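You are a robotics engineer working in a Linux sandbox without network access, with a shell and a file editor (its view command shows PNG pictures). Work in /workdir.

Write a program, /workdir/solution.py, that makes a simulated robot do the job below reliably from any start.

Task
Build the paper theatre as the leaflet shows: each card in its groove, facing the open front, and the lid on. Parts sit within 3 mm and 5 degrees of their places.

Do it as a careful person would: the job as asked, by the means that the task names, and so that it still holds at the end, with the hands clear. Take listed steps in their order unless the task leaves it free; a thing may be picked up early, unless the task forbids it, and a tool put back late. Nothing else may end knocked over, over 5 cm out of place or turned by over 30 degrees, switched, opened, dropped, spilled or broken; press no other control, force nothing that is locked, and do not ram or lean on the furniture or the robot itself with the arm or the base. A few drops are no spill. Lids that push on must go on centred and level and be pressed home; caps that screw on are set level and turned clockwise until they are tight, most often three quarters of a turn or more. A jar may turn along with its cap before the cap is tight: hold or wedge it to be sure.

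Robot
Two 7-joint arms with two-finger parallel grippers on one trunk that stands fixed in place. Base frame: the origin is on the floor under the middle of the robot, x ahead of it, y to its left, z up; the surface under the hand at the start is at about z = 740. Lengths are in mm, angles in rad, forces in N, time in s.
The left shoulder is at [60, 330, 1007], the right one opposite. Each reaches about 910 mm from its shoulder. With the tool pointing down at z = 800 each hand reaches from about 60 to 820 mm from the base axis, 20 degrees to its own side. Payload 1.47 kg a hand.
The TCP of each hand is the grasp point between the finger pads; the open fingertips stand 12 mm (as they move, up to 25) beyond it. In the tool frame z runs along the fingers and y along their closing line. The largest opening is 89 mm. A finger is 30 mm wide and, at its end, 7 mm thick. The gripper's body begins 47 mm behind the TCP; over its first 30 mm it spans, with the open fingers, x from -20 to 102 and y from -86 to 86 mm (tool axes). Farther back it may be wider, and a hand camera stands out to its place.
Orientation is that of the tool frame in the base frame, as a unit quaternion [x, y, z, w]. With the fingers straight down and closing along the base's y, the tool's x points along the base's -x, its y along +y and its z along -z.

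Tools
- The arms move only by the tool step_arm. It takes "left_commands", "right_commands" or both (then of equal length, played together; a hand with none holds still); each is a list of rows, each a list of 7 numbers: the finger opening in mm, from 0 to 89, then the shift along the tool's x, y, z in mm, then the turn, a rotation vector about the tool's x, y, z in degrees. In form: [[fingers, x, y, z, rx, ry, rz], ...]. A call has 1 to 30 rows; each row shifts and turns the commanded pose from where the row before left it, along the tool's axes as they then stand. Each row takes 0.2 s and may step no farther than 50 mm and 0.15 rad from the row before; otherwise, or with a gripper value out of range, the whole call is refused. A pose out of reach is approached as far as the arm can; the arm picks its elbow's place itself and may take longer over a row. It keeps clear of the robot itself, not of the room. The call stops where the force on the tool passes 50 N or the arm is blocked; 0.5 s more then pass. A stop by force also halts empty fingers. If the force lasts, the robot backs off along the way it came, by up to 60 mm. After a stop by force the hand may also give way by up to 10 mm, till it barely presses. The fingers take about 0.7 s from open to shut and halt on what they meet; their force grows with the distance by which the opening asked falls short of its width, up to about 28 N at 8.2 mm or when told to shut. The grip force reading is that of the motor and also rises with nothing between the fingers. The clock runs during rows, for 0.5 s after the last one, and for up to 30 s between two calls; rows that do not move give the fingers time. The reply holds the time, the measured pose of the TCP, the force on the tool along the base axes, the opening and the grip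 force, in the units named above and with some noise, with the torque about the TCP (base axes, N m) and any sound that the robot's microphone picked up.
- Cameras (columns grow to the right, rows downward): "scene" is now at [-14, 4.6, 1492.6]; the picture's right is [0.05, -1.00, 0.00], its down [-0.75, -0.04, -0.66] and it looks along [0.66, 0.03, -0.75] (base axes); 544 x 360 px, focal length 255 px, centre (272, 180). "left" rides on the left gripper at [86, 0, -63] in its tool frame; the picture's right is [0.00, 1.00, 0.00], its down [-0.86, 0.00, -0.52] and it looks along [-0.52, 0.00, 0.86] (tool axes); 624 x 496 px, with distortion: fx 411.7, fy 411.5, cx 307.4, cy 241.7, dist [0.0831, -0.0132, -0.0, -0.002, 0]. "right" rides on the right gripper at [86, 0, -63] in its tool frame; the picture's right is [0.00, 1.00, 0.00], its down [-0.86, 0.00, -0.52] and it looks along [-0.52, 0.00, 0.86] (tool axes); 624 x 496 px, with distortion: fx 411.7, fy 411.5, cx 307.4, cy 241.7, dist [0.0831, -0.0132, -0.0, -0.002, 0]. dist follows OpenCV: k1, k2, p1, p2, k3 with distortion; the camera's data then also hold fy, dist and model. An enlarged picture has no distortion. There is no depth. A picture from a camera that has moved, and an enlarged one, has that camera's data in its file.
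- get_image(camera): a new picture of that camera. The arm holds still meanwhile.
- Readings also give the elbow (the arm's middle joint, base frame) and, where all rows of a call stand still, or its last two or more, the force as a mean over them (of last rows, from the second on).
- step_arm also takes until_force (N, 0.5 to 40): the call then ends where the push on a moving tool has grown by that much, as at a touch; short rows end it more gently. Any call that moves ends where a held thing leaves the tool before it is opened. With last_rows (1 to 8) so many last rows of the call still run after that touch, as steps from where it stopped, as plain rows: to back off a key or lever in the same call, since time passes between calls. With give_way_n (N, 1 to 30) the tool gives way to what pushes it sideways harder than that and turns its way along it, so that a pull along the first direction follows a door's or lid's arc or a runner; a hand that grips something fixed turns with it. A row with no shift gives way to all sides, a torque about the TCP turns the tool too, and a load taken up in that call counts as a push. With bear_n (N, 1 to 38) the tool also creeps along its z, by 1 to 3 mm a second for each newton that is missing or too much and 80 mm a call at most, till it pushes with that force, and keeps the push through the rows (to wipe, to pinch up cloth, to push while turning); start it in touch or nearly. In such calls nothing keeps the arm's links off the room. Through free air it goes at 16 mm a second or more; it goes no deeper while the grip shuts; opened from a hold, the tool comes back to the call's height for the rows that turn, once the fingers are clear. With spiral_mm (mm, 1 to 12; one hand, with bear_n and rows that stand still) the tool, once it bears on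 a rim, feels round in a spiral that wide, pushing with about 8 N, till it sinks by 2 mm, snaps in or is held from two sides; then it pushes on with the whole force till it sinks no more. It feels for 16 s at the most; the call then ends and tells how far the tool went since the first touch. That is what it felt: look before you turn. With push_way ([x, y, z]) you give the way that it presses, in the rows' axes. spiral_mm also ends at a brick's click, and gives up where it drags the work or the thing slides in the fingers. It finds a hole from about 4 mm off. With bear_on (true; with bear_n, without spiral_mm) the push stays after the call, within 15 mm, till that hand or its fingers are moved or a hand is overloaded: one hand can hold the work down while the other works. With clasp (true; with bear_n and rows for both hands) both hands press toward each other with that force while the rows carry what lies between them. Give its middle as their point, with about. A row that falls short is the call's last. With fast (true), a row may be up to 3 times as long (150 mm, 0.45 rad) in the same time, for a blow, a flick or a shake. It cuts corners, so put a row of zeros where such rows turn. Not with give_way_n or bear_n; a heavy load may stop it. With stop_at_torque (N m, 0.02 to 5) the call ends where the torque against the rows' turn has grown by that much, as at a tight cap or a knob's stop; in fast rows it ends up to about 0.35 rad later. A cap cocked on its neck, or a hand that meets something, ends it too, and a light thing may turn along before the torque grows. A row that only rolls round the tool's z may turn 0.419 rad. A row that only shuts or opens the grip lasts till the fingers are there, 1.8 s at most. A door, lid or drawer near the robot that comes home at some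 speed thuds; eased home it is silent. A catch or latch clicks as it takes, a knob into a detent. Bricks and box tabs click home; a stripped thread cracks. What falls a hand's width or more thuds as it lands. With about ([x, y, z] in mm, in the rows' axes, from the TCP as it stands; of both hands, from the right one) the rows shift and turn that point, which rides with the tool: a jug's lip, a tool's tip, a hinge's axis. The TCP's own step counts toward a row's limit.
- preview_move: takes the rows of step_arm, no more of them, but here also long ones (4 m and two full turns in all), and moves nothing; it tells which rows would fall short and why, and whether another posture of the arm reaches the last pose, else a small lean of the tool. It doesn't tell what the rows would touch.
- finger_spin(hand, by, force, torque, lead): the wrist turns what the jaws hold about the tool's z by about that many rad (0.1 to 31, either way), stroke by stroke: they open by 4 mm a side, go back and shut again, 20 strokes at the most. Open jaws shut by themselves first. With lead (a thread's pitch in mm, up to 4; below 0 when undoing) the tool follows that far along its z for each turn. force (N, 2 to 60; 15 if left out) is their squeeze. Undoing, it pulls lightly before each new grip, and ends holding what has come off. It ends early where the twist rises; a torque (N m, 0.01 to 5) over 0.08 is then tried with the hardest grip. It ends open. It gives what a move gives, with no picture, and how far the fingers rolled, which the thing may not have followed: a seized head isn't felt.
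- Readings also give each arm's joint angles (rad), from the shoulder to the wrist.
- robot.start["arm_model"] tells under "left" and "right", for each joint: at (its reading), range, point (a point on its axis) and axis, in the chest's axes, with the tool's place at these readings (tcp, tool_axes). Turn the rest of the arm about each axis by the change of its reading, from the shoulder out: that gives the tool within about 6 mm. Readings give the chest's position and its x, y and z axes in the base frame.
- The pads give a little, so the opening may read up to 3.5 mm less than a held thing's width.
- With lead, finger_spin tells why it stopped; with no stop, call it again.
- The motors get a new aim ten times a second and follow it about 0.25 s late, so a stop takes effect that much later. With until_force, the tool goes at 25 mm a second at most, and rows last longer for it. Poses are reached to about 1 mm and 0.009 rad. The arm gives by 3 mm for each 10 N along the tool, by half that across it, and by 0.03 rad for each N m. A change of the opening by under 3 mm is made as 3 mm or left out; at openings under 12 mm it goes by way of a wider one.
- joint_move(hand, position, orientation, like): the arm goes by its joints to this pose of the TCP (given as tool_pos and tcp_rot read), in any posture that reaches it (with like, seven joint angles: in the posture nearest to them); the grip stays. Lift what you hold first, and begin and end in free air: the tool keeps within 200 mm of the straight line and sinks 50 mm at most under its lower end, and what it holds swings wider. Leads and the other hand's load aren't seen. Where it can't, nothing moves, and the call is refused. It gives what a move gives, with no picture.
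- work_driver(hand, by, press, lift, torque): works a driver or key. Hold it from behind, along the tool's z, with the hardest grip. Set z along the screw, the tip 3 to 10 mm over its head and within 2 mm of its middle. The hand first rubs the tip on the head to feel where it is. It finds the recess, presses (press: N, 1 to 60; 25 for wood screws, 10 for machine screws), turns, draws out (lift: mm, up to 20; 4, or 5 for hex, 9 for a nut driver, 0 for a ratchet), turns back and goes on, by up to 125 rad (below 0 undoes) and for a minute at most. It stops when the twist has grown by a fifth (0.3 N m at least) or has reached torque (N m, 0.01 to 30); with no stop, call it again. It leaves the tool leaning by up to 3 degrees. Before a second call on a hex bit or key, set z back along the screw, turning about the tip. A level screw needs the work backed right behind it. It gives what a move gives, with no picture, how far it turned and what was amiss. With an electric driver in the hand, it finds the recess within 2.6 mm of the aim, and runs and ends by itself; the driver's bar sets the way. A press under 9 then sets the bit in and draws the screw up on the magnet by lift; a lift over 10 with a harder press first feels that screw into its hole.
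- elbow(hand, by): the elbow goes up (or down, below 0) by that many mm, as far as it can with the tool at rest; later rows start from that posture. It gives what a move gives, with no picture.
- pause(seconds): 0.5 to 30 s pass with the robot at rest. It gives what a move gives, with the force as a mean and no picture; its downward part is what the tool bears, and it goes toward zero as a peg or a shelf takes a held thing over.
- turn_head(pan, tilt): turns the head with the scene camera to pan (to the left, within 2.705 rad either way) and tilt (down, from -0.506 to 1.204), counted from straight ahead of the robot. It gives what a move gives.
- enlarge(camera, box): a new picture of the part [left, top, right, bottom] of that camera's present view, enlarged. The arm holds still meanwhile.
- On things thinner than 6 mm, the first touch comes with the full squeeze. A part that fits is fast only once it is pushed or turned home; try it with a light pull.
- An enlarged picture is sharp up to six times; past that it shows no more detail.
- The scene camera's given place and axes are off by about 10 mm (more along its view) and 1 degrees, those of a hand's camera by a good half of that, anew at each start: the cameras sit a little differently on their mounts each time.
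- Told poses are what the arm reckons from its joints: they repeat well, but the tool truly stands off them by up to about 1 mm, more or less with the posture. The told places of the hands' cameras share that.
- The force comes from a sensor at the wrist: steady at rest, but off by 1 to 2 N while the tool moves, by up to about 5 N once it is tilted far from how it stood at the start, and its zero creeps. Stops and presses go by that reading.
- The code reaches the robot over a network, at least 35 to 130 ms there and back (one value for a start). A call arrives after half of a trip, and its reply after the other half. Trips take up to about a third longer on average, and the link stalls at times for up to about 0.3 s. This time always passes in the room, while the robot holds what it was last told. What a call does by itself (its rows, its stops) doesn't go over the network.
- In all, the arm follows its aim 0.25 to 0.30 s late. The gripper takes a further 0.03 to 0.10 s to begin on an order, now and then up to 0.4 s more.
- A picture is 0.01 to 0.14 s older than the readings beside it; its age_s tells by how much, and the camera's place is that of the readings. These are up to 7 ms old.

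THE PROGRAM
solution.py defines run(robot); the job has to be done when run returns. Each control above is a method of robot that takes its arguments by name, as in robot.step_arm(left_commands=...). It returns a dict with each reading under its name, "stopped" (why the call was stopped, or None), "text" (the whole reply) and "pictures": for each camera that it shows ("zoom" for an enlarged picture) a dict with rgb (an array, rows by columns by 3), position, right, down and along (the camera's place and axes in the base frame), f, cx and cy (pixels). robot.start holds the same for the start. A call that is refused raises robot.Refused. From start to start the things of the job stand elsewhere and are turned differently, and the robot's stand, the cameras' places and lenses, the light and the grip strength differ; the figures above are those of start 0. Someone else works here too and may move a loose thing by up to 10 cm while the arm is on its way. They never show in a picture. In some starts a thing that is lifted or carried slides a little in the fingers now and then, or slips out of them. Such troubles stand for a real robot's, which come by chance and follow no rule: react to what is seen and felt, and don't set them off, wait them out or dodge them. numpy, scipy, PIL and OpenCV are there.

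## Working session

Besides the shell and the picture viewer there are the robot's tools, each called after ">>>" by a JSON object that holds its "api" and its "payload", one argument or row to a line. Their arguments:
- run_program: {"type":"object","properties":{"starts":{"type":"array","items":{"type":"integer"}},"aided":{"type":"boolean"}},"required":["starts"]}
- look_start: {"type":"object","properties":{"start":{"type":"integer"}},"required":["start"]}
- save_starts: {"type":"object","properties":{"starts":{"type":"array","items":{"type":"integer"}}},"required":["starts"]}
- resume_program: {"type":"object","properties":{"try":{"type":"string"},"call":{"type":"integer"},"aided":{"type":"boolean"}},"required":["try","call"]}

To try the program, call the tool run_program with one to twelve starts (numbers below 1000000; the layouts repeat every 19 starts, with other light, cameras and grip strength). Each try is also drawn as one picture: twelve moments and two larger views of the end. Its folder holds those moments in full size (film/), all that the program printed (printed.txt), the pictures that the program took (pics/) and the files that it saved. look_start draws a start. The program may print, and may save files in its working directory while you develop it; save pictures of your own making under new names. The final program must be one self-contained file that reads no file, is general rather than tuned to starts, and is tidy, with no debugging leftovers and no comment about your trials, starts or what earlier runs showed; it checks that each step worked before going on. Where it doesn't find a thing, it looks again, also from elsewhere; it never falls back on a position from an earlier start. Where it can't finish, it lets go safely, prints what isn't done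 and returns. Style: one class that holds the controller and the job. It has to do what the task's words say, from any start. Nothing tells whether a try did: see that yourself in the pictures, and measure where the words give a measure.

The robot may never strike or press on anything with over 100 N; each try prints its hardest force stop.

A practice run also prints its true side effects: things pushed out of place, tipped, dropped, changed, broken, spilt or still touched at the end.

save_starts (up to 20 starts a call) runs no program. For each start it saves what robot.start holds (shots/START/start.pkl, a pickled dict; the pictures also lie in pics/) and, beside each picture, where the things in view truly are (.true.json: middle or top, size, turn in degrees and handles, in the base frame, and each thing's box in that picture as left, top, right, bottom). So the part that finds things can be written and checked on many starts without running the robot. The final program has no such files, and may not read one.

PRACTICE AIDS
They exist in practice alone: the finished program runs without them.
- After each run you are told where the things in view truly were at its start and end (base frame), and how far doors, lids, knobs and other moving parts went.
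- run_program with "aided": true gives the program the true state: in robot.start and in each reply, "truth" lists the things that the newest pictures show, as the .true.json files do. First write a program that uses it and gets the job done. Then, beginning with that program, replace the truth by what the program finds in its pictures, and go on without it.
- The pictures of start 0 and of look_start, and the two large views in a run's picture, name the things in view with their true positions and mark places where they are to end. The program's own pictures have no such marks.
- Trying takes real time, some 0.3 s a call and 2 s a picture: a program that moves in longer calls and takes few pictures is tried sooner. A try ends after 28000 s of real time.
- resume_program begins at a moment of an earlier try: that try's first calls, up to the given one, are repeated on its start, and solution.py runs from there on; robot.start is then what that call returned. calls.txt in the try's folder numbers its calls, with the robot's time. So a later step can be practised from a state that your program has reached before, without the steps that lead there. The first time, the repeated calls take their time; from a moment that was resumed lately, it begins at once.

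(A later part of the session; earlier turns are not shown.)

```bash
cd /workdir/dev; cat p6_recover.py
```

```text
    # ------------------------------------------------- finding a fallen card

    def things(self, fallen):
        """What stands on the table beside a fallen part, each with its pose."""
        things = [(name, pose) for name, pose in self.place.items() if name != fallen]
        for board, stands in STANDS.items():
            things += [(name, self.place[board] @ frame((x, y, BOARD + CARD[2])))
                       for name, (x, y) in stands.items() if name in self.waiting and name != fallen]
        return things

    def note_places(self):
        """Notes where the lid and the two boards with their stands are."""
        self.place["lid"] = next(self.sightings("lid"))
        for board, stands in STANDS.items():
            name, (x, y) = next(iter(stands.items()))
            self.place[board] = levelled(next(self.sightings("standing " + name))) @ frame((-x, -y, 0))

    def check_places(self):
        """Looks from the head whether the loose things are still where they were."""
        self.park_hands()
        for name, pose in self.place.items():
            view = self.zoom(pose[:3, 3], 640)
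            sure, seen = self.locate(view, name, pose, 120, 45, STANDING)
            if sure > 0.6 and (apart(pose, seen) > (6, 3)).any():
                self.place[name] = levelled(seen, pose[2, 3])

    def zones(self):
        """Places to search: where a part was last, and then all over the table."""
        zones = [np.array([x, y, TABLE]) for x in (380, 650) for y in (-300, -30, 240, 510)]
        return [self.last_seen, *sorted(zones, key=lambda zone: norm(zone - self.last_seen))]

    def look_around(self, point, rolls):
        """Pictures of a place from several sides."""
        hand = self.nearer_hand(frame(point))
        line = (point - self.arm[hand]["shoulder"])[:2]
        point = [*(point[:2] + line * max(330 / norm(line) - 1, 0)), TABLE + 260]
        self.opening[hand] = OPEN
        return [self.hover(hand, point, heading(line) + 180 + roll, back=60) for roll in rolls]

    def distance_field(self, views, name, grid):
        """How far each point lies outside the space that has a card's colour in all views."""
        gaps, cap = [], 20.0
        for view in views:
            local = carry(inv(self.eye(view)), grid)
            pixels = project(view, local)
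            inside = ((pixels > 0) & (pixels < np.array(view["image"].shape[1::-1]) - 1)).all(-1)
            gaps.append(np.where(inside, sample(colour_distance(view, name), pixels) * local[..., 2], np.nan))
        gaps = np.array(gaps)
        near = ((gaps < cap).sum(0) >= 2) & (grid[..., 2] > TABLE - 1)
        for view, gap in zip(views, gaps):
            shown = self.unhidden(view, self.eye(view), grid[near], self.things(name))
            gap[near] = np.where(shown | (gap[near] < 0), gap[near], np.nan)
        field = np.clip(np.nan_to_num(gaps, nan=-cap).max(0), -cap, cap)
        return np.where(near, np.where(np.isfinite(gaps).sum(0) >= 2, field, cap / 2), cap)

    def coloured_share(self, views, name, pose):
        """How much of a card's border, where it should be in sight, has the card's colour."""
        points, hits = carry(pose, card_ring(4, 10)), []
        for view in views:
            eye = self.eye(view)
            shown = points[self.unhidden(view, eye, points, self.things(name))]
            if len(shown):
                hits += list(sample(colour_distance(view, name), project(view, carry(inv(eye), shown))) < 0.005)
        return sum(hits) / max(len(hits), 50)

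    def search_views(self, views, name, middle, span):
        """How surely, and in what pose, a card lies in any way within span of a place."""
        step = span / 45.0
        low = np.array([*(middle[:2] - span), TABLE + 1 - step])
        grid = low + step * np.stack(np.mgrid[:91, :91, :int(230 / step)], -1)
        field = self.distance_field(views, name, grid)
        seeds, guesses = grid[np.abs(field) < step / 2], []
        for pose in fit_outline(field, low, step, seeds) if len(seeds) > 20 else ():
            if len(guesses) < 5 and all(norm(pose[:3, 3] - other[:3, 3]) > 8 for other in guesses):
                guesses.append(pose)
        if norm((self.place["case"][:3, 3] - middle)[:2]) < span:
            guesses += [self.place["case"] @ self.seat(other) for other in self.waiting]
        best = 0.0, None
        for pose in guesses:
            (pose,), (share,), _ = self.fit(views, [(name, pose, FALLEN)], reaches=(10, 7, 5, 3, 2),
                                            screens=self.things(name))
            best = max(best, (share * self.coloured_share(views, name, pose), pose), key=lambda result: result[0])
        return best

    def find_fallen(self, name):
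        """Searches for a card; gives its pose, but for which edge is its top and which face its front."""
        for zone in self.zones():
            views = self.look_around(zone, (-120, 0, 120))
            sure, card = self.search_views(views, name, zone, 220)
            if sure > 0.2 and (sure < 0.75 or norm((card[:3, 3] - zone)[:2]) > 110):
                views += self.look_around(card[:3, 3], (150, 60, -60, -150))
                sure, card = self.search_views(views, name, card[:3, 3], 140)
            if sure > 0.5:
                break
        else:
            raise LookupError(f"the {name} card was not found")
        loose = [(thing, pose, STANDING / 2) for thing, pose in self.place.items()]
        cards = [(name, card)] + [thing for thing in self.things(name) if thing[0] in ORDER]
        poses, shares, _ = self.fit(views, loose, reaches=(12, 8, 5, 3, 2), screens=cards)
        self.note("refined", shares, [inv(a[1]) @ b for a, b in zip(loose, poses)])
        self.place.update({thing[0]: pose for thing, pose, share in zip(loose, poses, shares) if share > 0.45})
        self.last_seen = card[:3, 3]
        return card if card[2, 1] > 0 else card @ frame(turn=(0, 0, 180))

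    # ---------------------------------------------- picking a fallen card up

    def relief(self, fallen):
        """Heights of the table, of the things on it, of the robot and of the walls about it."""
        big, small = (self.place[board][:3, 3] for board in STANDS)
        back = max(big[0], small[0])
        walls = [((back + 190, small[1] + 20, 0), (1200, big[1], 1500)), ((back + 330, -900, 0), (1200, 900, 1500)),
                 ((0, -900, 0), (1200, small[1] - 320, 1500))]
        return relief_of([(pose, self.models[name]["boxes"]) for name, pose in self.things(fallen)]
                         + [(np.eye(4), BODY + walls), (self.table, [((0, -1200, -30), (1200, 1200, 0))])])

    def grasps(self, relief, card, holds):
        """Holds on a lying or leaning card that keep the hand clear of everything, as (hand, hold), the best first."""
        poses = card @ np.array([hold.pose for hold in holds])
        openings = np.array([hold.opening for hold in holds])
        needed = np.array([-1.0 if hold.scoop else 1.5 for hold in holds])
        steepest = np.array([(0.76 if hold.depth >= DEEP else 0.7) if hold.scoop else 1.0 for hold in holds])
        room = np.full(len(poses), -np.inf)
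        for opening in set(openings):
            chosen = (openings == opening) & (-poses[:, 2, 2] > 0.4) & (-poses[:, 2, 2] <= steepest)
            room[chosen] = 4
            for back in (0, 15, 35):
                way = poses[chosen] @ frame((0, 0, -back))
                room[chosen] = np.minimum(room[chosen], headroom(relief, way, *hand_outline(opening)))
                chosen &= room > needed
        found = []
        for hand in SIDE:
            fits = (room > needed) & self.can_reach(hand, poses) & self.can_reach(hand, poses @ frame((0, 0, -35)))
            costs = norm(poses[:, :3, 3] - self.arm[hand]["shoulder"], axis=1) / 30 + 30 * poses[:, 2, 2] - 3 * room
            found += [(costs[i] + holds[i].cost, hand, i) for i in np.flatnonzero(fits)]
        return [(hand, holds[i]) for _, hand, i in sorted(found)]

    def untried(self, pose):
        return all(norm((pose - other)[:3, 3]) > 15 for other in self.tried)

    def best_grasp(self, relief, card, holds):
        """The best new hold that an arm can get to, as (hand, hold), or None."""
        grasps = [(hand, hold) for hand, hold in self.grasps(relief, card, holds) if self.untried(card @ hold.pose)]
        for hand, hold in grasps[:4] + grasps[4::len(grasps) // 10 + 1]:
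            pose = card @ hold.pose
            if self.can_get_to(hand, pose @ frame((0, 0, -30)), pose):
                return hand, hold
        return None

    def draw_near(self, hand, name, card, pose):
        """Stops short of a pose by a card and looks again; gives the card's pose, or None if it is gone."""
        self.tried.append(pose)
        self.park(OTHER[hand])
        self.travel(hand, pose @ frame((0, 0, -30)))
        (card,), (share,), _ = self.fit([self.look(hand)], [(name, card, FALLEN / 4)],
                                        reaches=(14, 8, 5, 3), screens=self.things(name))
        return card if share > 0.35 else None

    def stand_up(self, hand, card, hold, inward):
        """Swings a card whose edge lies on a fingertip up about its far edge, and slides the finger down behind it."""
        start, length = self.aim[hand], hold.scoop
        slope, height = np.arcsin(card[:3, 1] @ inward), length - PINCH - 2
        shifts = [length * ((np.cos(slope) - np.cos(swing)) * inward + (np.sin(swing) - np.sin(slope)) * UP)
                  + 9 * (swing - slope) * inward
                  for swing in np.linspace(slope, np.arcsin(height / (length - hold.depth)), 12)]
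        last = shifted(start, shifts[-1][2] * UP + (length * np.cos(slope) - 0.25 * height) * inward)
        tip = carry(last, (0, -np.sign(last[2, 1]) * hold.opening / 2, FINGERTIP))
        steep = turned(last, np.cross(UP, inward) * (70 + np.degrees(np.arcsin(start[2, 2]))), tip)
        self.move(hand, *[shifted(start, shift) for shift in shifts], last, self.leaned(hand, steep, about=tip), step=4)

    def pick_up(self, name, card, hand, hold):
        """Takes a fallen card by a hold and lifts it clear; where that fails, the hand ends empty."""
        self.opening[hand] = hold.opening
        card = self.draw_near(hand, name, card, card @ hold.pose)
        if card is None:
            return
        grasp = card @ hold.pose
        inward = grasp[:3, 2] * (1, 1, 0) / norm(grasp[:2, 2]) if hold.scoop else np.zeros(3)
        self.move(hand, shifted(grasp @ frame((0, 0, -30)), -3 * inward))
        self.move(hand, shifted(grasp @ frame((0, 0, 2.5 if hold.scoop else 0)), -3 * inward), step=2.5, until=3)
        short = self.tool(hand)[2, 3] - grasp[2, 3]
        self.note("short", short)
        if short < 0.4 * hold.depth + 1:
            self.move(hand, shifted(grasp, UP * short + 3 * inward), step=2.5)
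            if hold.scoop and hold.depth < DEEP:
                self.stand_up(hand, card, hold, inward)
            self.note("raised", hand)
            self.grip(hand, 0.0)
            self.move(hand, shifted(self.aim[hand], 9 * UP + 2 * inward), step=3)
        if self.holds(hand) and self.state[hand + "_finger_gap"] < (12 if hold.scoop else 4):
            self.move(hand, self.leaned(hand, shifted(self.aim[hand], 60 * UP + 12 * inward)), step=3)
        if self.holds(hand) and self.state[hand + "_finger_gap"] < 2.3:
            high = shifted(self.aim[hand], UP * (TABLE + 280 - self.aim[hand][2, 3]))
            self.move(hand, self.leaned(hand, high), step=15)
        else:
            self.let_go(hand)

    # ------------------------------------ sliding a card to where it is taken

    def table_edge(self, view, side):
        """Points of the table's front edge; it is first picked up where it shows against the robot's dark trunk."""
        grid = np.stack(np.meshgrid(np.arange(140, 380.0), np.arange(30, 270, 10) * side, TABLE), -1)[:, :, 0]
        light = sample(tone(view, "light"), project(view, carry(inv(self.eye(view)), grid)))
        rise = int(np.median(np.argmax(light[:7] > np.percentile(light, 85) - 0.7, axis=1)))
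        if not 10 < rise < 220:
            raise RuntimeError("the table's edge was not found")
        near = np.arange(rise - 7, rise + 8)
        return grid[np.arange(len(grid)), near[np.argmax(light[:, near + 2] - light[:, near - 2], axis=1)]]

    def measure_table(self, name):
        """Finds the table's front edge, and the places along it where a hand gets under a card."""
        self.opening = dict.fromkeys(SIDE, OPEN)
        points = np.vstack([self.table_edge(self.hover(hand, (400, 130 * side, TABLE + 260), 180), side)
                            for hand, side in SIDE.items()])
        slope, middle = siegelslopes(points[:, 0], points[:, 1])
        self.table = upright((middle, 0, TABLE), -np.degrees(np.arctan(slope)))
        relief = self.relief(name)
        tried = [settled(relief, carry(self.table, (18, y, 0)), 90) for y in (-100, -50, 0, 50, 100, 550)]
        places = [card[1, 3] for card in tried if self.best_grasp(relief, card, self.sure_holds)]
        self.edge_places = np.array([*places, 600])

    def push_spot(self, relief, card, turn, moves):
        """Which way open fingertips face to push a card, their spot behind it, and which of its moves they can make."""
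        quarter = round(turn / 90)
        skew = np.radians(turn - 90 * quarter)
        half, wide = CARD[[2, 0] if quarter % 2 else [0, 2]]
        rear = card @ card_edge(quarter - 1) @ frame((np.clip(half * np.tan(skew), 28 - wide, wide - 28), 0, 0))
        feet = carry(rear, list(product((-PUSH_GAP / 2 - 3, PUSH_GAP / 2 + 3), [0], (SLACK + 2, 20, 35))))
        ground = height_at(relief, feet + moves[:, None]).max(1)
        borne = height_at(relief, carry(card, card_ring(-4, 9)) + moves[:, None]).max(1) > ground[0] - 1
        fits = abs(skew) < 0.5 and card[2, 1] > 0.94 and ground[0] < rear[2, 3] - abs(rear[2, 0]) * PUSH_GAP / 2 + 2
        way = upright(0, heading(-rear[:3, 2]))[:3, 0]
        spot = np.array([*rear[:2, 3], ground[0] - 1]) - SLACK * way
        return way, spot, np.logical_and.accumulate(fits & borne & (ground < ground[0] + 1))

    def slides(self, relief, name, card):
        """Yields the new slides that a card can make without climbing.

        It may be pressed on the middle of the solid sky, or on its border over level ground.
        """
        middle, yaw, ring = card[:3, 3], heading(card[:3, 0]), card_ring(0, 15)
        spots = carry(card, [(0, 0, 0), *card_ring(4, 5)])
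        ground = height_at(relief, spots)
        for turn in np.arange(0, 360, 22.5):
            way = upright(0, yaw + turn)[:3, 0]
            moves = np.arange(0, 125, 6.0)[:, None] * way
            failed = [opening for place, other, opening in self.strokes
                      if norm(middle - place) < 6 and way @ other > 0.96]
            facing, behind, pushed = self.push_spot(relief, card, turn, moves)
            level = (spots[:, 2] - ground < 3) & (np.abs(height_at(relief, spots + moves[:, None]) - ground) < 1.5)
            level[:, 0] = name == "sky"
            level = np.logical_and.accumulate(level)
            on_table = carry(inv(self.table), middle + moves)
            reach = norm((middle + moves - self.arm[self.nearer_hand(card)]["shoulder"])[:, :2], axis=1)
            free = (on_table[:, 0] > 18) & (on_table[:, 1] < 630) & (reach < max(reach[0], 800))
            under = height_at(relief, carry(card, ring) + moves[:, None])
            for i in range(1, np.argmin([*(free & (pushed | level.any(1)))[1:], False]) + 1):
                if (steps := under[i] > under[i - 1] + 3.5).any():
                    before = settled(relief, middle + moves[i - 2], yaw) if i > 2 else card
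                    if (under[i] > carry(before, ring)[:, 2] + 2)[steps].any():
                        break
                if i > 1 and pushed[i] and PUSH_GAP not in failed:
                    yield Slide(1, moves[i], PUSH_GAP, facing, behind[None])
                if i > 1 and level[i].any() and 0 not in failed:
                    yield Slide(2 if card[2, 1] > 0.9993 else 4, moves[i], 0.0, way, spots[level[i]])

    def press(self, relief, card, slide):
        """A hand, its opening and the poses between which its fingertips make a slide; or None."""
        _, shift, opening, way, spots = slide
        local = np.abs(carry(inv(card), spots))[:, [0, 2]] > CARD[[0, 2]] - 5
        order = np.argsort((spots - card[:3, 3]) @ way + 150 * local @ np.abs(way @ card[:3, [0, 2]]))
        tip = list(product((-15, 15), (-opening / 2 - 6.5, opening / 2 + 6.5), [fingertip(opening)]))
        stances, outward = product([0], (0, 180, 90, 270, 45, 135, 225, 315)), None
        if opening:
            stances, outward, shift = product((3, 20), (0, 180)), -way, shift + SLACK * way
        near = self.nearer_hand(card)
        for spot, hand, (pitch, roll) in product(spots[order], (near, OTHER[near]), stances):
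            with suppress(RuntimeError):
                pose = turned(pointing_down(spot + UP * FINGERTIP, heading(way) + roll), pitch * np.cross(UP, way))
                pose = max((self.leaned(hand, shifted(pose, end), outward) for end in (0, shift)),
                           key=lambda end: end[2, 2])
                corners = carry(pose, tip)
                lowest = corners[corners[:, 2] < corners[:, 2].min() + 1].mean(0)
                poses = np.array([shifted(pose, at + UP - lowest) for at in np.linspace(spot, spot + shift, 12)])
                if (pose[2, 2] < -0.82 and (opening or self.untried(poses[0]))
                        and (headroom(relief, poses, *hand_outline(opening)) > -1).all()
                        and self.can_reach(hand, shifted(poses, pose[:3, 2] * -8)).all()
                        and (hand == near or self.can_get_to(hand, poses[0], poses[-1]))):
                    return hand, opening, poses[0], poses[-1]
        return None

    def plan_route(self, relief, name, card, holds):
        """The ends of a few slides that lead to a new place in and around which the card can be taken."""
        yaw, cell = heading(card[:3, 0]), 9.0

        def cell_of(place):
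            return round(place[0] / cell), round(place[1] / cell)

        @cache
        def can_take(x, y):
            pose = settled(relief, cell * np.array([x, y, 0]), yaw)
            rim = carry(pose, card_ring(0, 9))
            return ((rim[:, 2] - height_at(relief, rim) > 5).sum() > 2
                    and (rim[:, 2].max() > TABLE + 4 or np.abs(self.edge_places - cell * y).min() < 30)
                    and len(self.grasps(relief, pose, holds)) > 1)

        queue, least, visited = [(0.0, 0, (), [], None)], {}, set(map(cell_of, self.visited))
        best, budget = (0, []), 6000
        while queue and budget > 0 and best[0] < 5:
            _, spent, _, route, slide = heappop(queue)
            budget -= 10 if best[0] else 1
            if len(route) == 1 and not self.press(relief, card, slide):
                continue
            pose = settled(relief, route[-1], yaw) if route else card
            x, y = cell_of(pose[:3, 3])
            if route and can_take(x, y):
                around = sum(can_take(x + i, y + j) for i, j in ((0, 0), (1, 0), (-1, 0), (0, 1), (0, -1)))
                best = max(best, (around, route), key=lambda result: result[0])
            for slide in self.slides(relief, name, pose):
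                end, cost = pose[:3, 3] + slide.shift, spent + slide.cost
                key = *cell_of(end), 0.0 if route else slide.opening
                if cost < least.get(key, np.inf) and key[:2] not in visited:
                    least[key] = cost
                    rest = np.hypot(end[0] - self.table[0, 3], np.abs(self.edge_places - end[1]).min()) / 90
                    rank = cost + norm(slide.shift) / 1000 + (rest if height_at(relief, end) <= TABLE else 0)
                    heappush(queue, (rank, cost, key, [*route, end], slide))
        return best[1]

    def next_stroke(self, relief, name, card):
        """The stroke that brings a card farthest along its route, which loses the stages passed; or None."""
        slides = list(self.slides(relief, name, card))
        for stage in reversed(range(len(self.route))):
            way = (self.route[stage] - card[:3, 3])[:2]
            on_route = [slide for slide in slides if norm(slide.shift[:2] - way) < min(0.4 * norm(way), 20)]
            for slide in sorted(on_route, key=lambda slide: norm(slide.shift[:2] - way) + 6 * slide.cost)[:6]:
                if stroke := self.press(relief, card, slide):
                    del self.route[:stage]
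                    return stroke
        return None

    def drag(self, name, card, hand, opening, first, last):
        """Sets the fingertips down on or behind a card and slides it slowly over the ground."""
        self.opening[hand], shift = opening, (last - first)[:3, 3]
        self.strokes.append((card[:3, 3], shift / norm(shift), opening))
        seen = self.draw_near(hand, name, card, first)
        if seen is not None and norm((seen - card)[:2, 3]) < 4:
            self.move(hand, shifted(first, UP * 6))
            touched = not self.move(hand, shifted(first, UP * -5), step=1.5, until=3)
            off = self.tool(hand)[2, 3] - first[2, 3]
            self.note("touched", touched, off, opening)
            if touched and abs(off) < 4:
                self.move(hand, shifted(first, UP * (off - 2.2)))
                self.move(hand, shifted(last, UP * (off - 2.2)), step=3, until=8)
                self.note("dragged", self.state[hand + "_wrist_force"])
                self.last_seen = card[:3, 3] + shift
            clear = shifted(self.aim[hand], UP * 8)
            self.move(hand, clear, clear @ frame((0, 0, -20)), step=5)
        self.opening[hand] = OPEN

    def work_on(self, name, card, holds):
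        """Tries one of the holds on a fallen card, or slides it toward a place for one; False if neither can be."""
        grasp = self.best_grasp(self.relief(name), card, holds)
        self.note("grasp", grasp)
        if grasp:
            self.pick_up(name, card, *grasp)
            return True
        if self.edge_places is None:
            self.measure_table(name)
        relief = self.relief(name)
        stroke = self.next_stroke(relief, name, card)
        if not stroke:
            self.route = self.plan_route(relief, name, card, holds)
            stroke = self.next_stroke(relief, name, card)
        if stroke:
            self.drag(name, card, *stroke)
        return bool(stroke)

    def recover_card(self, name):
        """Takes up a card that has fallen or stuck; gives the hand that has it."""
        self.tried, self.strokes, self.visited, self.route = [], [], [], []
        for _ in range(60):
            card = self.find_fallen(name)
            self.visited.append(card[:3, 3])
            if not any(self.work_on(name, card, holds) for holds in (self.sure_holds, self.all_holds)):
                if not self.tried:
                    break
                self.tried, self.strokes, self.visited = [], [], []
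            for hand in filter(self.holds, SIDE):
                return hand
        raise LookupError(f"the {name} card could not be taken up")

    # ------------------------------------------ turning a card the right way

    def meeting_pose(self, hand, flip=180, lean=45.0):
        """Where a hand holds a card in the air for the head to see and the other hand to take."""
        middle = frame((430, 0, TABLE + 240), (-lean * SIDE[hand], 0, 0))
        return middle @ pointing_down(UP * 55, 90 * SIDE[hand] + flip)

    def show(self, hand, name, held, pose):
        """Holds a card before the head; gives the picture and the card's pose in the hand."""
        self.travel(hand, pose)
        if not self.holds(hand):
            raise RuntimeError(f"the {name} card slipped out of the fingers")
        card = self.tool(hand) @ held
        view = self.zoom(card[:3, 3], 330)
        sure, card = self.locate(view, name, card, 60, 90, PINCHED, axes=card[:3, [2, 0, 1]])
        if sure < 0.5:
            raise RuntimeError(f"the {name} card was not made out in the hand")
        return view, inv(self.tool(hand)) @ card

    def read_faces(self, hand, name):
        """Looks at both faces of a held card; gives its pose in the hand with top and front right."""
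        colour, having, lacking = MARKS[name]
        held, readings = inv(edge_hold(0, 0)), []
        for flip in (0, 180):
            view, held = self.show(hand, name, held, self.meeting_pose(hand, flip))
            for turn in ((0, 0, 0), (180, 0, 0), (0, 180, 0), (0, 0, 180)):
                local = inv(self.eye(view)) @ self.tool(hand) @ held @ frame(turn=turn)
                if local[:3, 1] @ local[:3, 3] > 0:
                    shades = [sample(tone(view, colour), project(view, carry(local, np.insert(marks, 1, 0, 1)))).mean()
                              for marks in (having, lacking)]
                    readings.append((shades[0] - shades[1], turn))
        self.note("faces", name, readings)
        return held @ frame(turn=max(readings)[1])

    def hand_over(self, hand, name, held):
        """The other hand takes a held card by its top edge if that is free, else by a side; gives its pose there."""
        taker = OTHER[hand]
        angles = [np.degrees(np.arccos((held @ edge_hold(edge, 0))[2, 2].clip(-1, 1))) for edge in range(4)]
        edge = 0 if 70 < angles[0] < 140 else max((1, 3), key=angles.__getitem__)
        meeting = self.meeting_pose(taker, lean=max(angles[edge] / 2, 45))
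        hold = min((edge_hold(edge, flip) for flip in (0, 180)), key=lambda hold: (meeting @ inv(held @ hold))[2, 2])
        self.note("hand over", edge, angles)
        _, held = self.show(hand, name, held, meeting @ inv(held @ hold))
        grasp = self.tool(hand) @ held @ hold
        self.opening[taker] = 30.0
        self.move(taker, grasp @ frame((0, 0, -120)))
        if not (self.move(taker, grasp, step=5, until=4) and self.grip(taker, 0.0) > 0.5):
            self.let_go(taker)
            raise RuntimeError(f"the {name} card was not handed over")
        self.note("both", self.state["left_wrist_force"], self.state["right_wrist_force"])
        self.grip(hand, 30.0)
        self.move(hand, self.aim[hand] @ frame((0, 0, -90)))
        self.park(hand)
        return inv(hold)

    def regain_card(self, name):
        """Gets a card, held askew or fallen, well by its top edge; gives the hand and the card's pose in it."""
        self.check_places()
        hand = next(filter(self.holds, SIDE), None) or self.recover_card(name)
        held = self.read_faces(hand, name)
        for _ in range(4):
            tip, axis = carry(inv(held), (0, 0, FINGERTIP)), inv(held)[:3, 2]
            if abs(tip[0]) < 25 and 10 < CARD[2] - tip[2] < 30 and -axis[2] > 0.93:
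                return hand, held
            hand, held = OTHER[hand], self.hand_over(hand, name, held)
        raise RuntimeError(f"the {name} card could not be turned upright")
```

```bash
cd /workdir/dev; cat p5_job.py p7_main.py
```

```text
    # --------------------------------------------------------- finding parts

    def nearer_hand(self, pose):
        return min(SIDE, key=lambda hand: norm(pose[:3, 3] - self.arm[hand]["shoulder"]))

    def park(self, hand):
        try:
            if norm(self.tool(hand)[:3, 3] - self.parking(hand)[:3, 3]) > 10:
                self.travel(hand, self.parking(hand))
        except RuntimeError:
            self.unfold(hand)
        if np.abs(np.array(self.state[hand + "_joint angles"])[[0, 2, 4]]).max() > 1.0:
            self.unfold(hand)

    def park_hands(self):
        for hand in sorted(SIDE, key=lambda hand: self.tool(hand)[2, 3]):
            self.park(hand)

    def way_to(self, hand, pose, height=TRAVEL):
        """Up, across above everything on the table, and down to a pose."""
        return [self.leaned(hand, shifted(end, UP * (height - end[2, 3])))
                for end in (self.tool(hand), pose) if end[2, 3] < height - 5] + [pose]

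    def travel(self, hand, pose, height=TRAVEL):
        return self.move(hand, *self.way_to(hand, pose, height))

    def can_get_to(self, hand, first, last):
        """Parks the other hand and asks the robot whether this one would travel to a pose and on to another."""
        self.park(OTHER[hand])
        rows = np.array(self.rows(hand, [*self.way_to(hand, first), last], 200.0, 30.0)).tolist()
        try:
            return "fall short" not in self.robot.preview_move(**{hand + "_commands": rows})["text"]
        except self.robot.Refused:
            return False

    def hover(self, hand, point, yaw, aside=0.0, back=20.0):
        """Brings the hand over a point so that its camera has what lies below in view."""
        self.park(OTHER[hand])
        self.travel(hand, self.leaned(hand, pointing_down(point, yaw) @ frame((back, aside, 0))))
        return self.look(hand)

    def survey(self, by_hand=False):
        """Pictures of the whole table, each with the place that it shows."""
        if by_hand:
            zones = [(x, y, TABLE + 290) for y in (450, 200, -50, -300) for x in (450, 680)]
            self.tiles = [(self.hover("left" if y > 0 else "right", (x, y, z), 180), (x, y))
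                          for x, y, z in zones]
        self.park_hands()
        if not by_hand:
            self.tiles = [(self.zoom((640, y, TABLE + 40), 640), (640, y)) for y in (420, 80, -260)]

    def sightings(self, name):
        """Yields where a part seems to be: by the last survey first, then by new ones."""
        height = {"case": 0.0, "lid": BOARD + LID_HEIGHT}.get(name, BOARD + CARD[2])
        swing = 180 if name in ("case", "lid") else 60
        for attempt in range(4):
            if attempt:
                self.survey(by_hand=attempt == 2)
            jitter = upright((3 * attempt, 3 * attempt, TABLE + height), 2 * attempt - 90)
            lifts = np.arange(-attempt, attempt + 1) * 12
            sure, pose = max((self.locate(view, name, shifted(jitter, (*zone, 0)), 260, swing, ROUGH, lifts)
                              for view, zone in self.tiles), key=lambda result: result[0])
            if sure > (0.5 if attempt < 2 else 0.35):
                yield levelled(pose, TABLE + height)
        raise RuntimeError(f"the {name} was not found")

    def calibrate(self, hand):
        """Looks at the case from four sides, for its place and for how the hand's camera sits."""
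        views, seen = [], []
        case, lifts = self.place["case"], np.arange(-45, 46, 4.5)
        for yaw, aside in ((90, 40), (150, -40), (210, 40), (270, -40))[::SIDE[hand]]:
            views.append(self.hover(hand, carry(case, UP * (CASE_Z + 135)), yaw, aside))
            sure, pose = self.locate(views[-1], "case", case, 56, 15, ROUGH, lifts)
            if sure < 0.7:
                return False
            seen.append(pose)
            case, lifts = levelled(pose), pose[2, 3] - TABLE + np.arange(-9, 10, 4.5)
        terms = np.vstack([np.c_[view["told"][:3, :3], -np.eye(3)[:, :2]] for view in views])
        gaps = np.concatenate([UP * TABLE - pose[:3, 3] for pose in seen])
        solution = np.linalg.lstsq(terms, gaps, rcond=None)[0]
        if np.abs(terms @ solution - gaps).max() > 3:
            return False
        self.mount[hand] = shifted(self.mount[hand], solution[:3])
        case = upright((*solution[3:], TABLE), yaw_of(case))
        (case,), (share,), self.mount = self.fit(views, [("case", case, STANDING * (1, 1, 0.05, 1, 1, 1))],
                                                 loose={hand: UNKNOWN_MOUNT}, reaches=(8, 6, 4, 3, 2))
        self.place["case"] = case
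        return share > 0.7

    def calibrate_head(self):
        """Sets the head's camera by the case, whose place a hand has just measured."""
        case = self.place["case"]
        self.park_hands()
        view = self.zoom(carry(case, UP * 50), 400)
        sure, seen = self.locate(view, "case", case, 56, 10, ROUGH, lifts=range(-36, 37, 9))
        if sure < 0.6:
            return False
        shift = view["told"][:3, :3].T @ (case[:3, 3] - seen[:3, 3])
        self.mount["scene"] = shifted(self.mount["scene"], shift)
        _, (share,), self.mount = self.fit([view], [("case", case, FIXED)], loose={"scene": UNKNOWN_MOUNT * 2})
        return share > 0.6

    # -------------------------------------------------------------- the case

    def work_place(self):
        """A bare place that both hands reach well, with a clear way to it from the case."""
        view, start = self.look("scene"), self.place["case"][:3, 3]
        corner, cell = np.array([250.0, -350.0, TABLE]), 5.0
        grid = corner + cell * np.stack(np.mgrid[:130, :160, :1], -1)[:, :, 0]
        wooden = sample(tone(view, "wood"), project(view, carry(inv(self.eye(view)), grid)))
        bare = (cv2.blur(wooden, (5, 5)) > 0.3) | (norm(grid - start, axis=2) < 100)
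        room = cell * cv2.distanceTransform(bare.astype(np.uint8), cv2.DIST_L2, 5)

        def cost(spot):
            way = sample(room, (line(start, spot, 12) - corner)[:, 1::-1] / cell)
            there = room[tuple(((spot - corner)[:2] / cell).astype(int))]
            return norm(spot[:2] - (450, 30)) + 8 * max(110 - there, 0) + 4 * max(95 - way.min(), 0)

        return upright(min(grid[30:70:2, 40:120:2].reshape(-1, 3), key=cost), -90)

    def wall_hold(self, hand, goal):
        """The handiest hold on a wall of the case for carrying it to the goal."""
        case, options = self.place["case"], []
        level, side = CASE_Z - 8, (CASE_X + RIB_X) / 2
        for point, yaw, bother in (((0, (CASE_Y + WALL_Y) / 2, level), 0, 0),
                                   ((side, 12, level), 90, 80), ((-side, 12, level), 90, 80)):
            for flip in (0, 180):
                pose = case @ pointing_down(point, yaw + flip)
                along = pose[:3, 0] * np.sign(pose[:3, 0] @ (pose[:3, 3] - self.arm[hand]["shoulder"]))
                try:
                    hold = inv(case) @ shifted(self.leaned(hand, shifted(pose, UP * 40), along), UP * -40)
                except RuntimeError:
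                    continue
                (first, roll), (last, end_roll) = (self.split(hand, at @ hold) for at in (case, goal))
                strain = 10 * max(abs(roll) - 140, abs(end_roll) - 140, 0)
                options.append((bother + strain + 10 * norm(first[3:6]) + abs(last[6] - first[6]) / 2,
                                hold, last[6] - first[6]))
        if not options:
            raise RuntimeError("the case is out of reach")
        return min(options, key=lambda option: option[0])[1:]

    def carry_case(self, hand, goal):
        case = self.place["case"]
        hold, turn = self.wall_hold(hand, goal)
        self.opening[hand] = 34.0
        self.travel(hand, shifted(case @ hold, UP * 42))
        if self.move(hand, case @ hold, step=5, until=5) and self.grip(hand, 0.0) > 3:
            way = [upright(case[:3, 3] + (goal - case)[:3, 3] * part + UP * 20, yaw_of(case) + turn * part)
                   for part in np.linspace(0, 1, int(abs(turn) / 5) + 12)]
            if self.move(hand, *[pose @ hold for pose in way], step=12):
                self.move(hand, goal @ hold, step=4, until=8)
            self.place["case"] = levelled(self.tool(hand) @ inv(hold))
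        self.grip(hand, 34.0)
        self.move(hand, self.tool(hand) @ frame((0, 0, -45)), step=15)
        self.opening[hand] = OPEN

    def set_out_case(self):
        """Stands the case between the hands with its open front toward the robot."""
        for _ in range(4):
            with self.trying():
                for case in self.sightings("case"):
                    self.place["case"], hand = case, self.nearer_hand(case)
                    if self.calibrate(hand) and self.calibrate_head():
                        break
                goal = self.work_place()
                self.carry_case(hand, goal)
                if (self.calibrate(hand) and (apart(goal, self.place["case"]) < (40, 15)).all()
                        and self.calibrate(OTHER[hand]) and self.calibrate_head()):
                    return
            self.empty_hands()
            self.survey()
        raise LookupError("the case could not be set out")

    # ------------------------------------------------------ taking and aiming

    def find(self, name, offset, spread):
        """The hand for a part and the part's pose, as that hand sees it from an offset."""
        for pose in self.sightings(name):
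            for _ in range(3):
                hand = self.nearer_hand(pose)
                self.opening[hand] = OPEN
                yaw = 180 if name == "lid" else yaw_of(pose) + (180 if hand == "left" else 0)
                view = self.hover(hand, carry(pose, offset), yaw)
                sure, seen = self.locate(view, name, pose, 48, 25, spread)
                if sure < 0.6:
                    break
                if (apart(pose, seen) < (15, 12)).all():
                    return hand, seen
                pose = levelled(seen, pose[2, 3])

    def sight(self, hand, name, held):
        """Measures the case and the part held over it, with the head and the hand at once.

        Gives the part's pose in the hand, or None where the two were not both made out.
        """
        case, part = levelled(self.place["case"]), self.tool(hand) @ held
        views = [self.zoom(carry(case, UP * 95), 380), self.look(hand)]
        if name == "lid":
            spread = BY_KNOB
            _, part = self.locate(views[1], name, part, 8, 15, spread, lifts=(-10, -5, 0), axes=part[:3, :3])
        else:
            spread = PINCHED
            _, part = self.locate(views[0], name, part, 24, 25, spread, axes=part[:3, [2, 0, 1]])
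        sure, case = self.locate(views[0], "case", case, 12, 5, STANDING, screens=[(name, part)])
        if sure < 0.55:
            wide = self.zoom(carry(case, UP * 50), 640)
            sure, case = self.locate(wide, "case", case, 136, 60, STANDING, screens=[(name, part)])
            if sure > 0.7:
                self.place["case"] = levelled(case)
            return None
        (case, part), shares, _ = self.fit(views, [("case", levelled(case), STANDING), (name, part, spread)],
                                           loose={"scene": KNOWN_MOUNT}, reaches=(8, 6, 4, 3, 2, 2))
        self.note("sight", name, shares, inv(case) @ part, inv(self.tool(hand)) @ part, case)
        if min(shares) < 0.6:
            return None
        self.place["case"] = case
        return inv(self.tool(hand)) @ part

    def line_up(self, hand, name, held, goal):
        """Steers the held part to a pose in the case's frame; gives its pose in the hand."""
        clearance = 22.0
        for attempt in range(8):
            aim = self.place["case"] @ shifted(goal, UP * clearance) @ inv(held)
            if apart(aim, self.tool(hand))[0] > 50:
                self.travel(hand, aim, height=aim[2, 3] + 4)
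            else:
                self.move(hand, aim, step=8)
            if not self.holds(hand):
                raise RuntimeError(f"the {name} slipped out of the fingers")
            seen = self.sight(hand, name, held)
            if seen is None:
                clearance = 24.0 + 3 * attempt
                continue
            held = seen
            if (apart(self.place["case"] @ goal, self.tool(hand) @ held) < (2.5, 1.5)).all():
                return held
            clearance = 0.0
        raise RuntimeError(f"the {name} could not be lined up with the case")

    def lead(self, hand, held, poses, step, until):
        """Leads the held part through poses in the case's frame, up to a touch."""
        return self.move(hand, *[self.place["case"] @ pose @ inv(held) for pose in poses], step=step, until=until)

    # ------------------------------------------------------------- the cards

    def take_card(self, name):
        """Draws a card from its stand; gives the hand and the card's pose in it."""
        hand, card = self.find("standing " + name, (0, -50, 125), LEANING)
        self.last_seen, hold = card[:3, 3], edge_hold(0, 180 if hand == "left" else 0)
        grasp = self.leaned(hand, card @ hold, card[:3, 1], carry(card, (0, 0, -CARD[2])))
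        self.opening[hand] = 30.0 + 2.5 * apart(card @ hold, grasp)[1]
        self.move(hand, self.leaned(hand, grasp @ frame((0, 0, -35))))
        if not self.move(hand, grasp, step=5, until=4) or not 0.6 < self.grip(hand, 0.0) < 4:
            self.let_go(hand)
            raise RuntimeError(f"the {name} card was missed")
        self.move(hand, self.leaned(hand, grasp @ frame((0, 0, -25))), step=5)
        return hand, inv(hold)

    def insert_card(self, name, hand, held):
        """Dips one corner into the groove, draws it to the wall, and levels the card going down."""
        groove = GROOVES[ORDER.index(name)]

        def dipped(gap, height, tilt=4.0):
            corner = (WALL_X - gap + min(height, 0) * np.tan(np.radians(tilt)), groove, CASE_Z + height)
            return frame(corner, (0, tilt, 0)) @ frame((-CARD[0], 0, CARD[2]))

        for attempt in range(5):
            held = self.line_up(hand, name, held, dipped(2.6, 5))
            level = frame((0, groove, CASE_Z + CARD[2] - 16))
            tips = carry(level @ inv(held), [(-15, 0, FINGERTIP), (15, 0, FINGERTIP)])[:, 2].min() - CASE_Z
            push, free_load = 0.3 + 0.4 * attempt, self.load(hand)
            if (self.lead(hand, held, [dipped(2.6, 5), dipped(2.6, -4)], 1.5, 3.5)
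                    and self.lead(hand, held, [dipped(-push, -4), dipped(-push, -12)], 1.5, 7)
                    and self.lead(hand, held, [level, shifted(level, UP * (2.5 - tips))], 4, 9)):
                self.grip(hand, 20.0)
                return
            self.note("blocked", name, inv(self.place["case"]) @ self.tool(hand) @ held)
            held = self.ease_out(hand, name, held, free_load)
        raise RuntimeError(f"the {name} card would not go into its groove")

    def ease_out(self, hand, name, held, free_load):
        """Squares a card that is cocked between the walls and lifts it out, unless the case comes along."""
        for _ in range(4):
            if not self.holds(hand):
                raise RuntimeError(f"the {name} card slipped out of the fingers")
            seen = self.sight(hand, name, held)
            held = held if seen is None else seen
            card = inv(self.place["case"]) @ self.tool(hand) @ held
            feet = carry(card, CARD * [(-1, 0, -1), (1, 0, -1)])[:, 2]
            self.note("stuck", card, feet - CASE_Z, self.load(hand) - free_load)
            if feet.max() < CASE_Z - 6:
                self.lead(hand, held, [frame((0, card[1, 3], feet.min() + CARD[2]))], 1, 12)
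            low = self.aim[hand]
            if all(self.move(hand, shifted(low, UP * rise), step=5) and self.load(hand) < free_load + 1.3
                   for rise in (8, CASE_Z + 22 - feet.min())):
                return held
            self.note("hangs", self.load(hand) - free_load)
            self.move(hand, low, step=3, until=8)
        raise LookupError(f"the {name} card is wedged in the case")

    def seat(self, name):
        return frame((0, GROOVES[ORDER.index(name)], FLOOR + CARD[2]))

    def card_is_seated(self, name):
        view = self.zoom(carry(self.place["case"], UP * 60), 350)
        _, case = self.locate(view, "case", levelled(self.place["case"]), 12, 5, STANDING)
        (case, card), shares, _ = self.fit([view], [("case", case, STANDING),
                                                    (name, case @ self.seat(name), SLOTTED)])
        self.note("seated", name, shares, inv(case) @ card)
        return min(shares) > 0.5 and (apart(case @ self.seat(name), card) < (2.5, 2)).all()

    def install_card(self, name):
        """Brings a card into its groove, from its stand or from wherever it has got to."""
        self.last_seen = dict(self.things(None))[name][:3, 3]
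        for attempt in range(8):
            with self.trying():
                self.insert_card(name, *(self.regain_card(name) if attempt else self.take_card(name)))
            self.park_hands()
            if not any(map(self.holds, SIDE)) and self.card_is_seated(name):
                self.models["case"]["boxes"].append(carry(self.seat(name), [-CARD, CARD]))
                self.waiting.remove(name)
                return
        raise LookupError(f"the {name} card could not be seated")

    # --------------------------------------------------------------- the lid

    def find_fallen_lid(self):
        """Searches for the lid on the table, on the case and leaning on it; gives a hand and its pose."""
        self.check_places()
        case = levelled(self.place["case"])
        for zone in self.zones():
            views = self.look_around(zone, (-100, 0, 100))
            guesses = [(upright((*zone[:2], TABLE + 18), 0), 200)]
            if norm((case[:3, 3] - zone)[:2]) < 250:
                leaning = [upright(0, yaw) @ frame((0, -105, 65), (50, 0, 0)) for yaw in range(0, 360, 90)]
                guesses += [(case @ pose, 56) for pose in (frame(UP * (CASE_Z + 8)), *leaning)]
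            sure, lid = max((self.locate(view, "lid", guess, span, 180, FALLEN, axes=guess[:3, :3])
                             for view in views for guess, span in guesses), key=lambda result: result[0])
            (lid,), (share,), _ = self.fit(views, [("lid", lid, FALLEN)], reaches=(14, 8, 5, 3, 2),
                                           screens=self.things("lid"))
            self.note("fallen lid", sure, share, lid)
            if min(sure, share) > 0.55:
                self.last_seen = lid[:3, 3]
                return self.nearer_hand(lid), lid
        raise LookupError("the lid was not found")

    def take_lid(self, hand, lid):
        """Lifts the lid by its knob; gives the lid's pose in the hand."""
        case = self.place["case"]
        outline = np.stack(np.mgrid[-45:116:20, -90:91:20, :1], -1).reshape(-1, 3)

        def cost(hold):
            beside = np.abs(carry(inv(case) @ lid @ hold, outline))[:, :2] - (CASE_X, CASE_Y)
            rolls = [abs(self.split(hand, at @ hold)[1]) for at in (lid, case)]
            return max(rolls) + 20 * max(10 - beside.max(1).min(), 0)

        hold = min((pointing_down(UP * (FINGERTIP + 2), yaw) for yaw in range(0, 360, 15)), key=cost)
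        self.opening[hand] = 50.0
        self.park(OTHER[hand])
        self.travel(hand, lid @ shifted(hold, UP * 35))
        if not self.move(hand, lid @ hold, step=5, until=5) or not 15 < self.grip(hand, 0.0) < 28:
            self.let_go(hand)
            raise RuntimeError("the lid was missed")
        self.move(hand, shifted(lid @ hold, UP * 20), step=5)
        return inv(hold)

    def put_lid_on(self, hand, held):
        """Hooks a back corner of the lid over the case's, draws it snug, levels and presses it."""
        def dipped(gap, height, tilt=3.0):
            corner = frame((CASE_X + gap, CASE_Y + gap, CASE_Z + height), (-tilt, tilt, 0))
            return corner @ frame((-CASE_X - LID_PLAY, -CASE_Y - LID_PLAY, LID_HEIGHT))

        for attempt in range(5):
            held = self.line_up(hand, "lid", held, dipped(3, 5))
            pull = 0.2 + 0.3 * attempt
            if (self.lead(hand, held, [dipped(3, 5), dipped(3, -3.5)], 1.5, 4)
                    and self.lead(hand, held, [dipped(-pull, -3.5, tilt) for tilt in (3, 1.5, 0)], 1, 8)):
                self.lead(hand, held, [shifted(LID_HOME, UP * 3), shifted(LID_HOME, UP * -7)], 1, 15)
                self.note("lid down", inv(self.place["case"]) @ self.tool(hand) @ held)
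                self.grip(hand, 50.0)
                return
            self.note("blocked lid", inv(self.place["case"]) @ self.tool(hand) @ held)
            self.move(hand, shifted(self.aim[hand], UP * 25), step=5)
        raise RuntimeError("the lid would not go on")

    def lid_is_on(self, hand):
        self.opening[hand], home = OPEN, self.place["case"] @ LID_HOME
        view = self.hover(hand, carry(home, UP * 146), 180)
        sure, lid = self.locate(view, "lid", home, 12, 5, ROUGH)
        self.note("lid on", sure, inv(home) @ lid)
        return sure > 0.6 and (apart(home, lid) < (2.4, 1.5)).all()

    def install_lid(self):
        self.last_seen = self.place["lid"][:3, 3]
        for attempt in range(8):
            with self.trying():
                hand, lid = self.find_fallen_lid() if attempt else self.find("lid", UP * 170, STANDING)
                self.put_lid_on(hand, self.take_lid(hand, lid))
                if self.lid_is_on(hand):
                    return
            self.empty_hands()
        raise LookupError("the lid could not be put on")

    # ----------------------------------------------------------------- the job

    def get_ready(self):
        for hand in SIDE:
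            self.unfold(hand)
        self.state = self.robot.turn_head(pan=0.1, tilt=0.85)
        self.overview = self.look("scene")
        self.survey()
        self.set_out_case()
        self.survey()
        self.note_places()

    def build(self):
        try:
            self.get_ready()
            for name in ORDER:
                self.install_card(name)
            self.install_lid()
            print("The theatre is built.")
        except Exception as trouble:
            print(f"Given up, as {trouble}. Not in place: {', '.join([*self.waiting, 'lid'])}.")
        for hand in SIDE:
            with suppress(RuntimeError, self.robot.Refused):
                if self.holds(hand):
                    self.let_go(hand)
                self.park(hand)


def run(robot):
    Theatre(robot).build()
```

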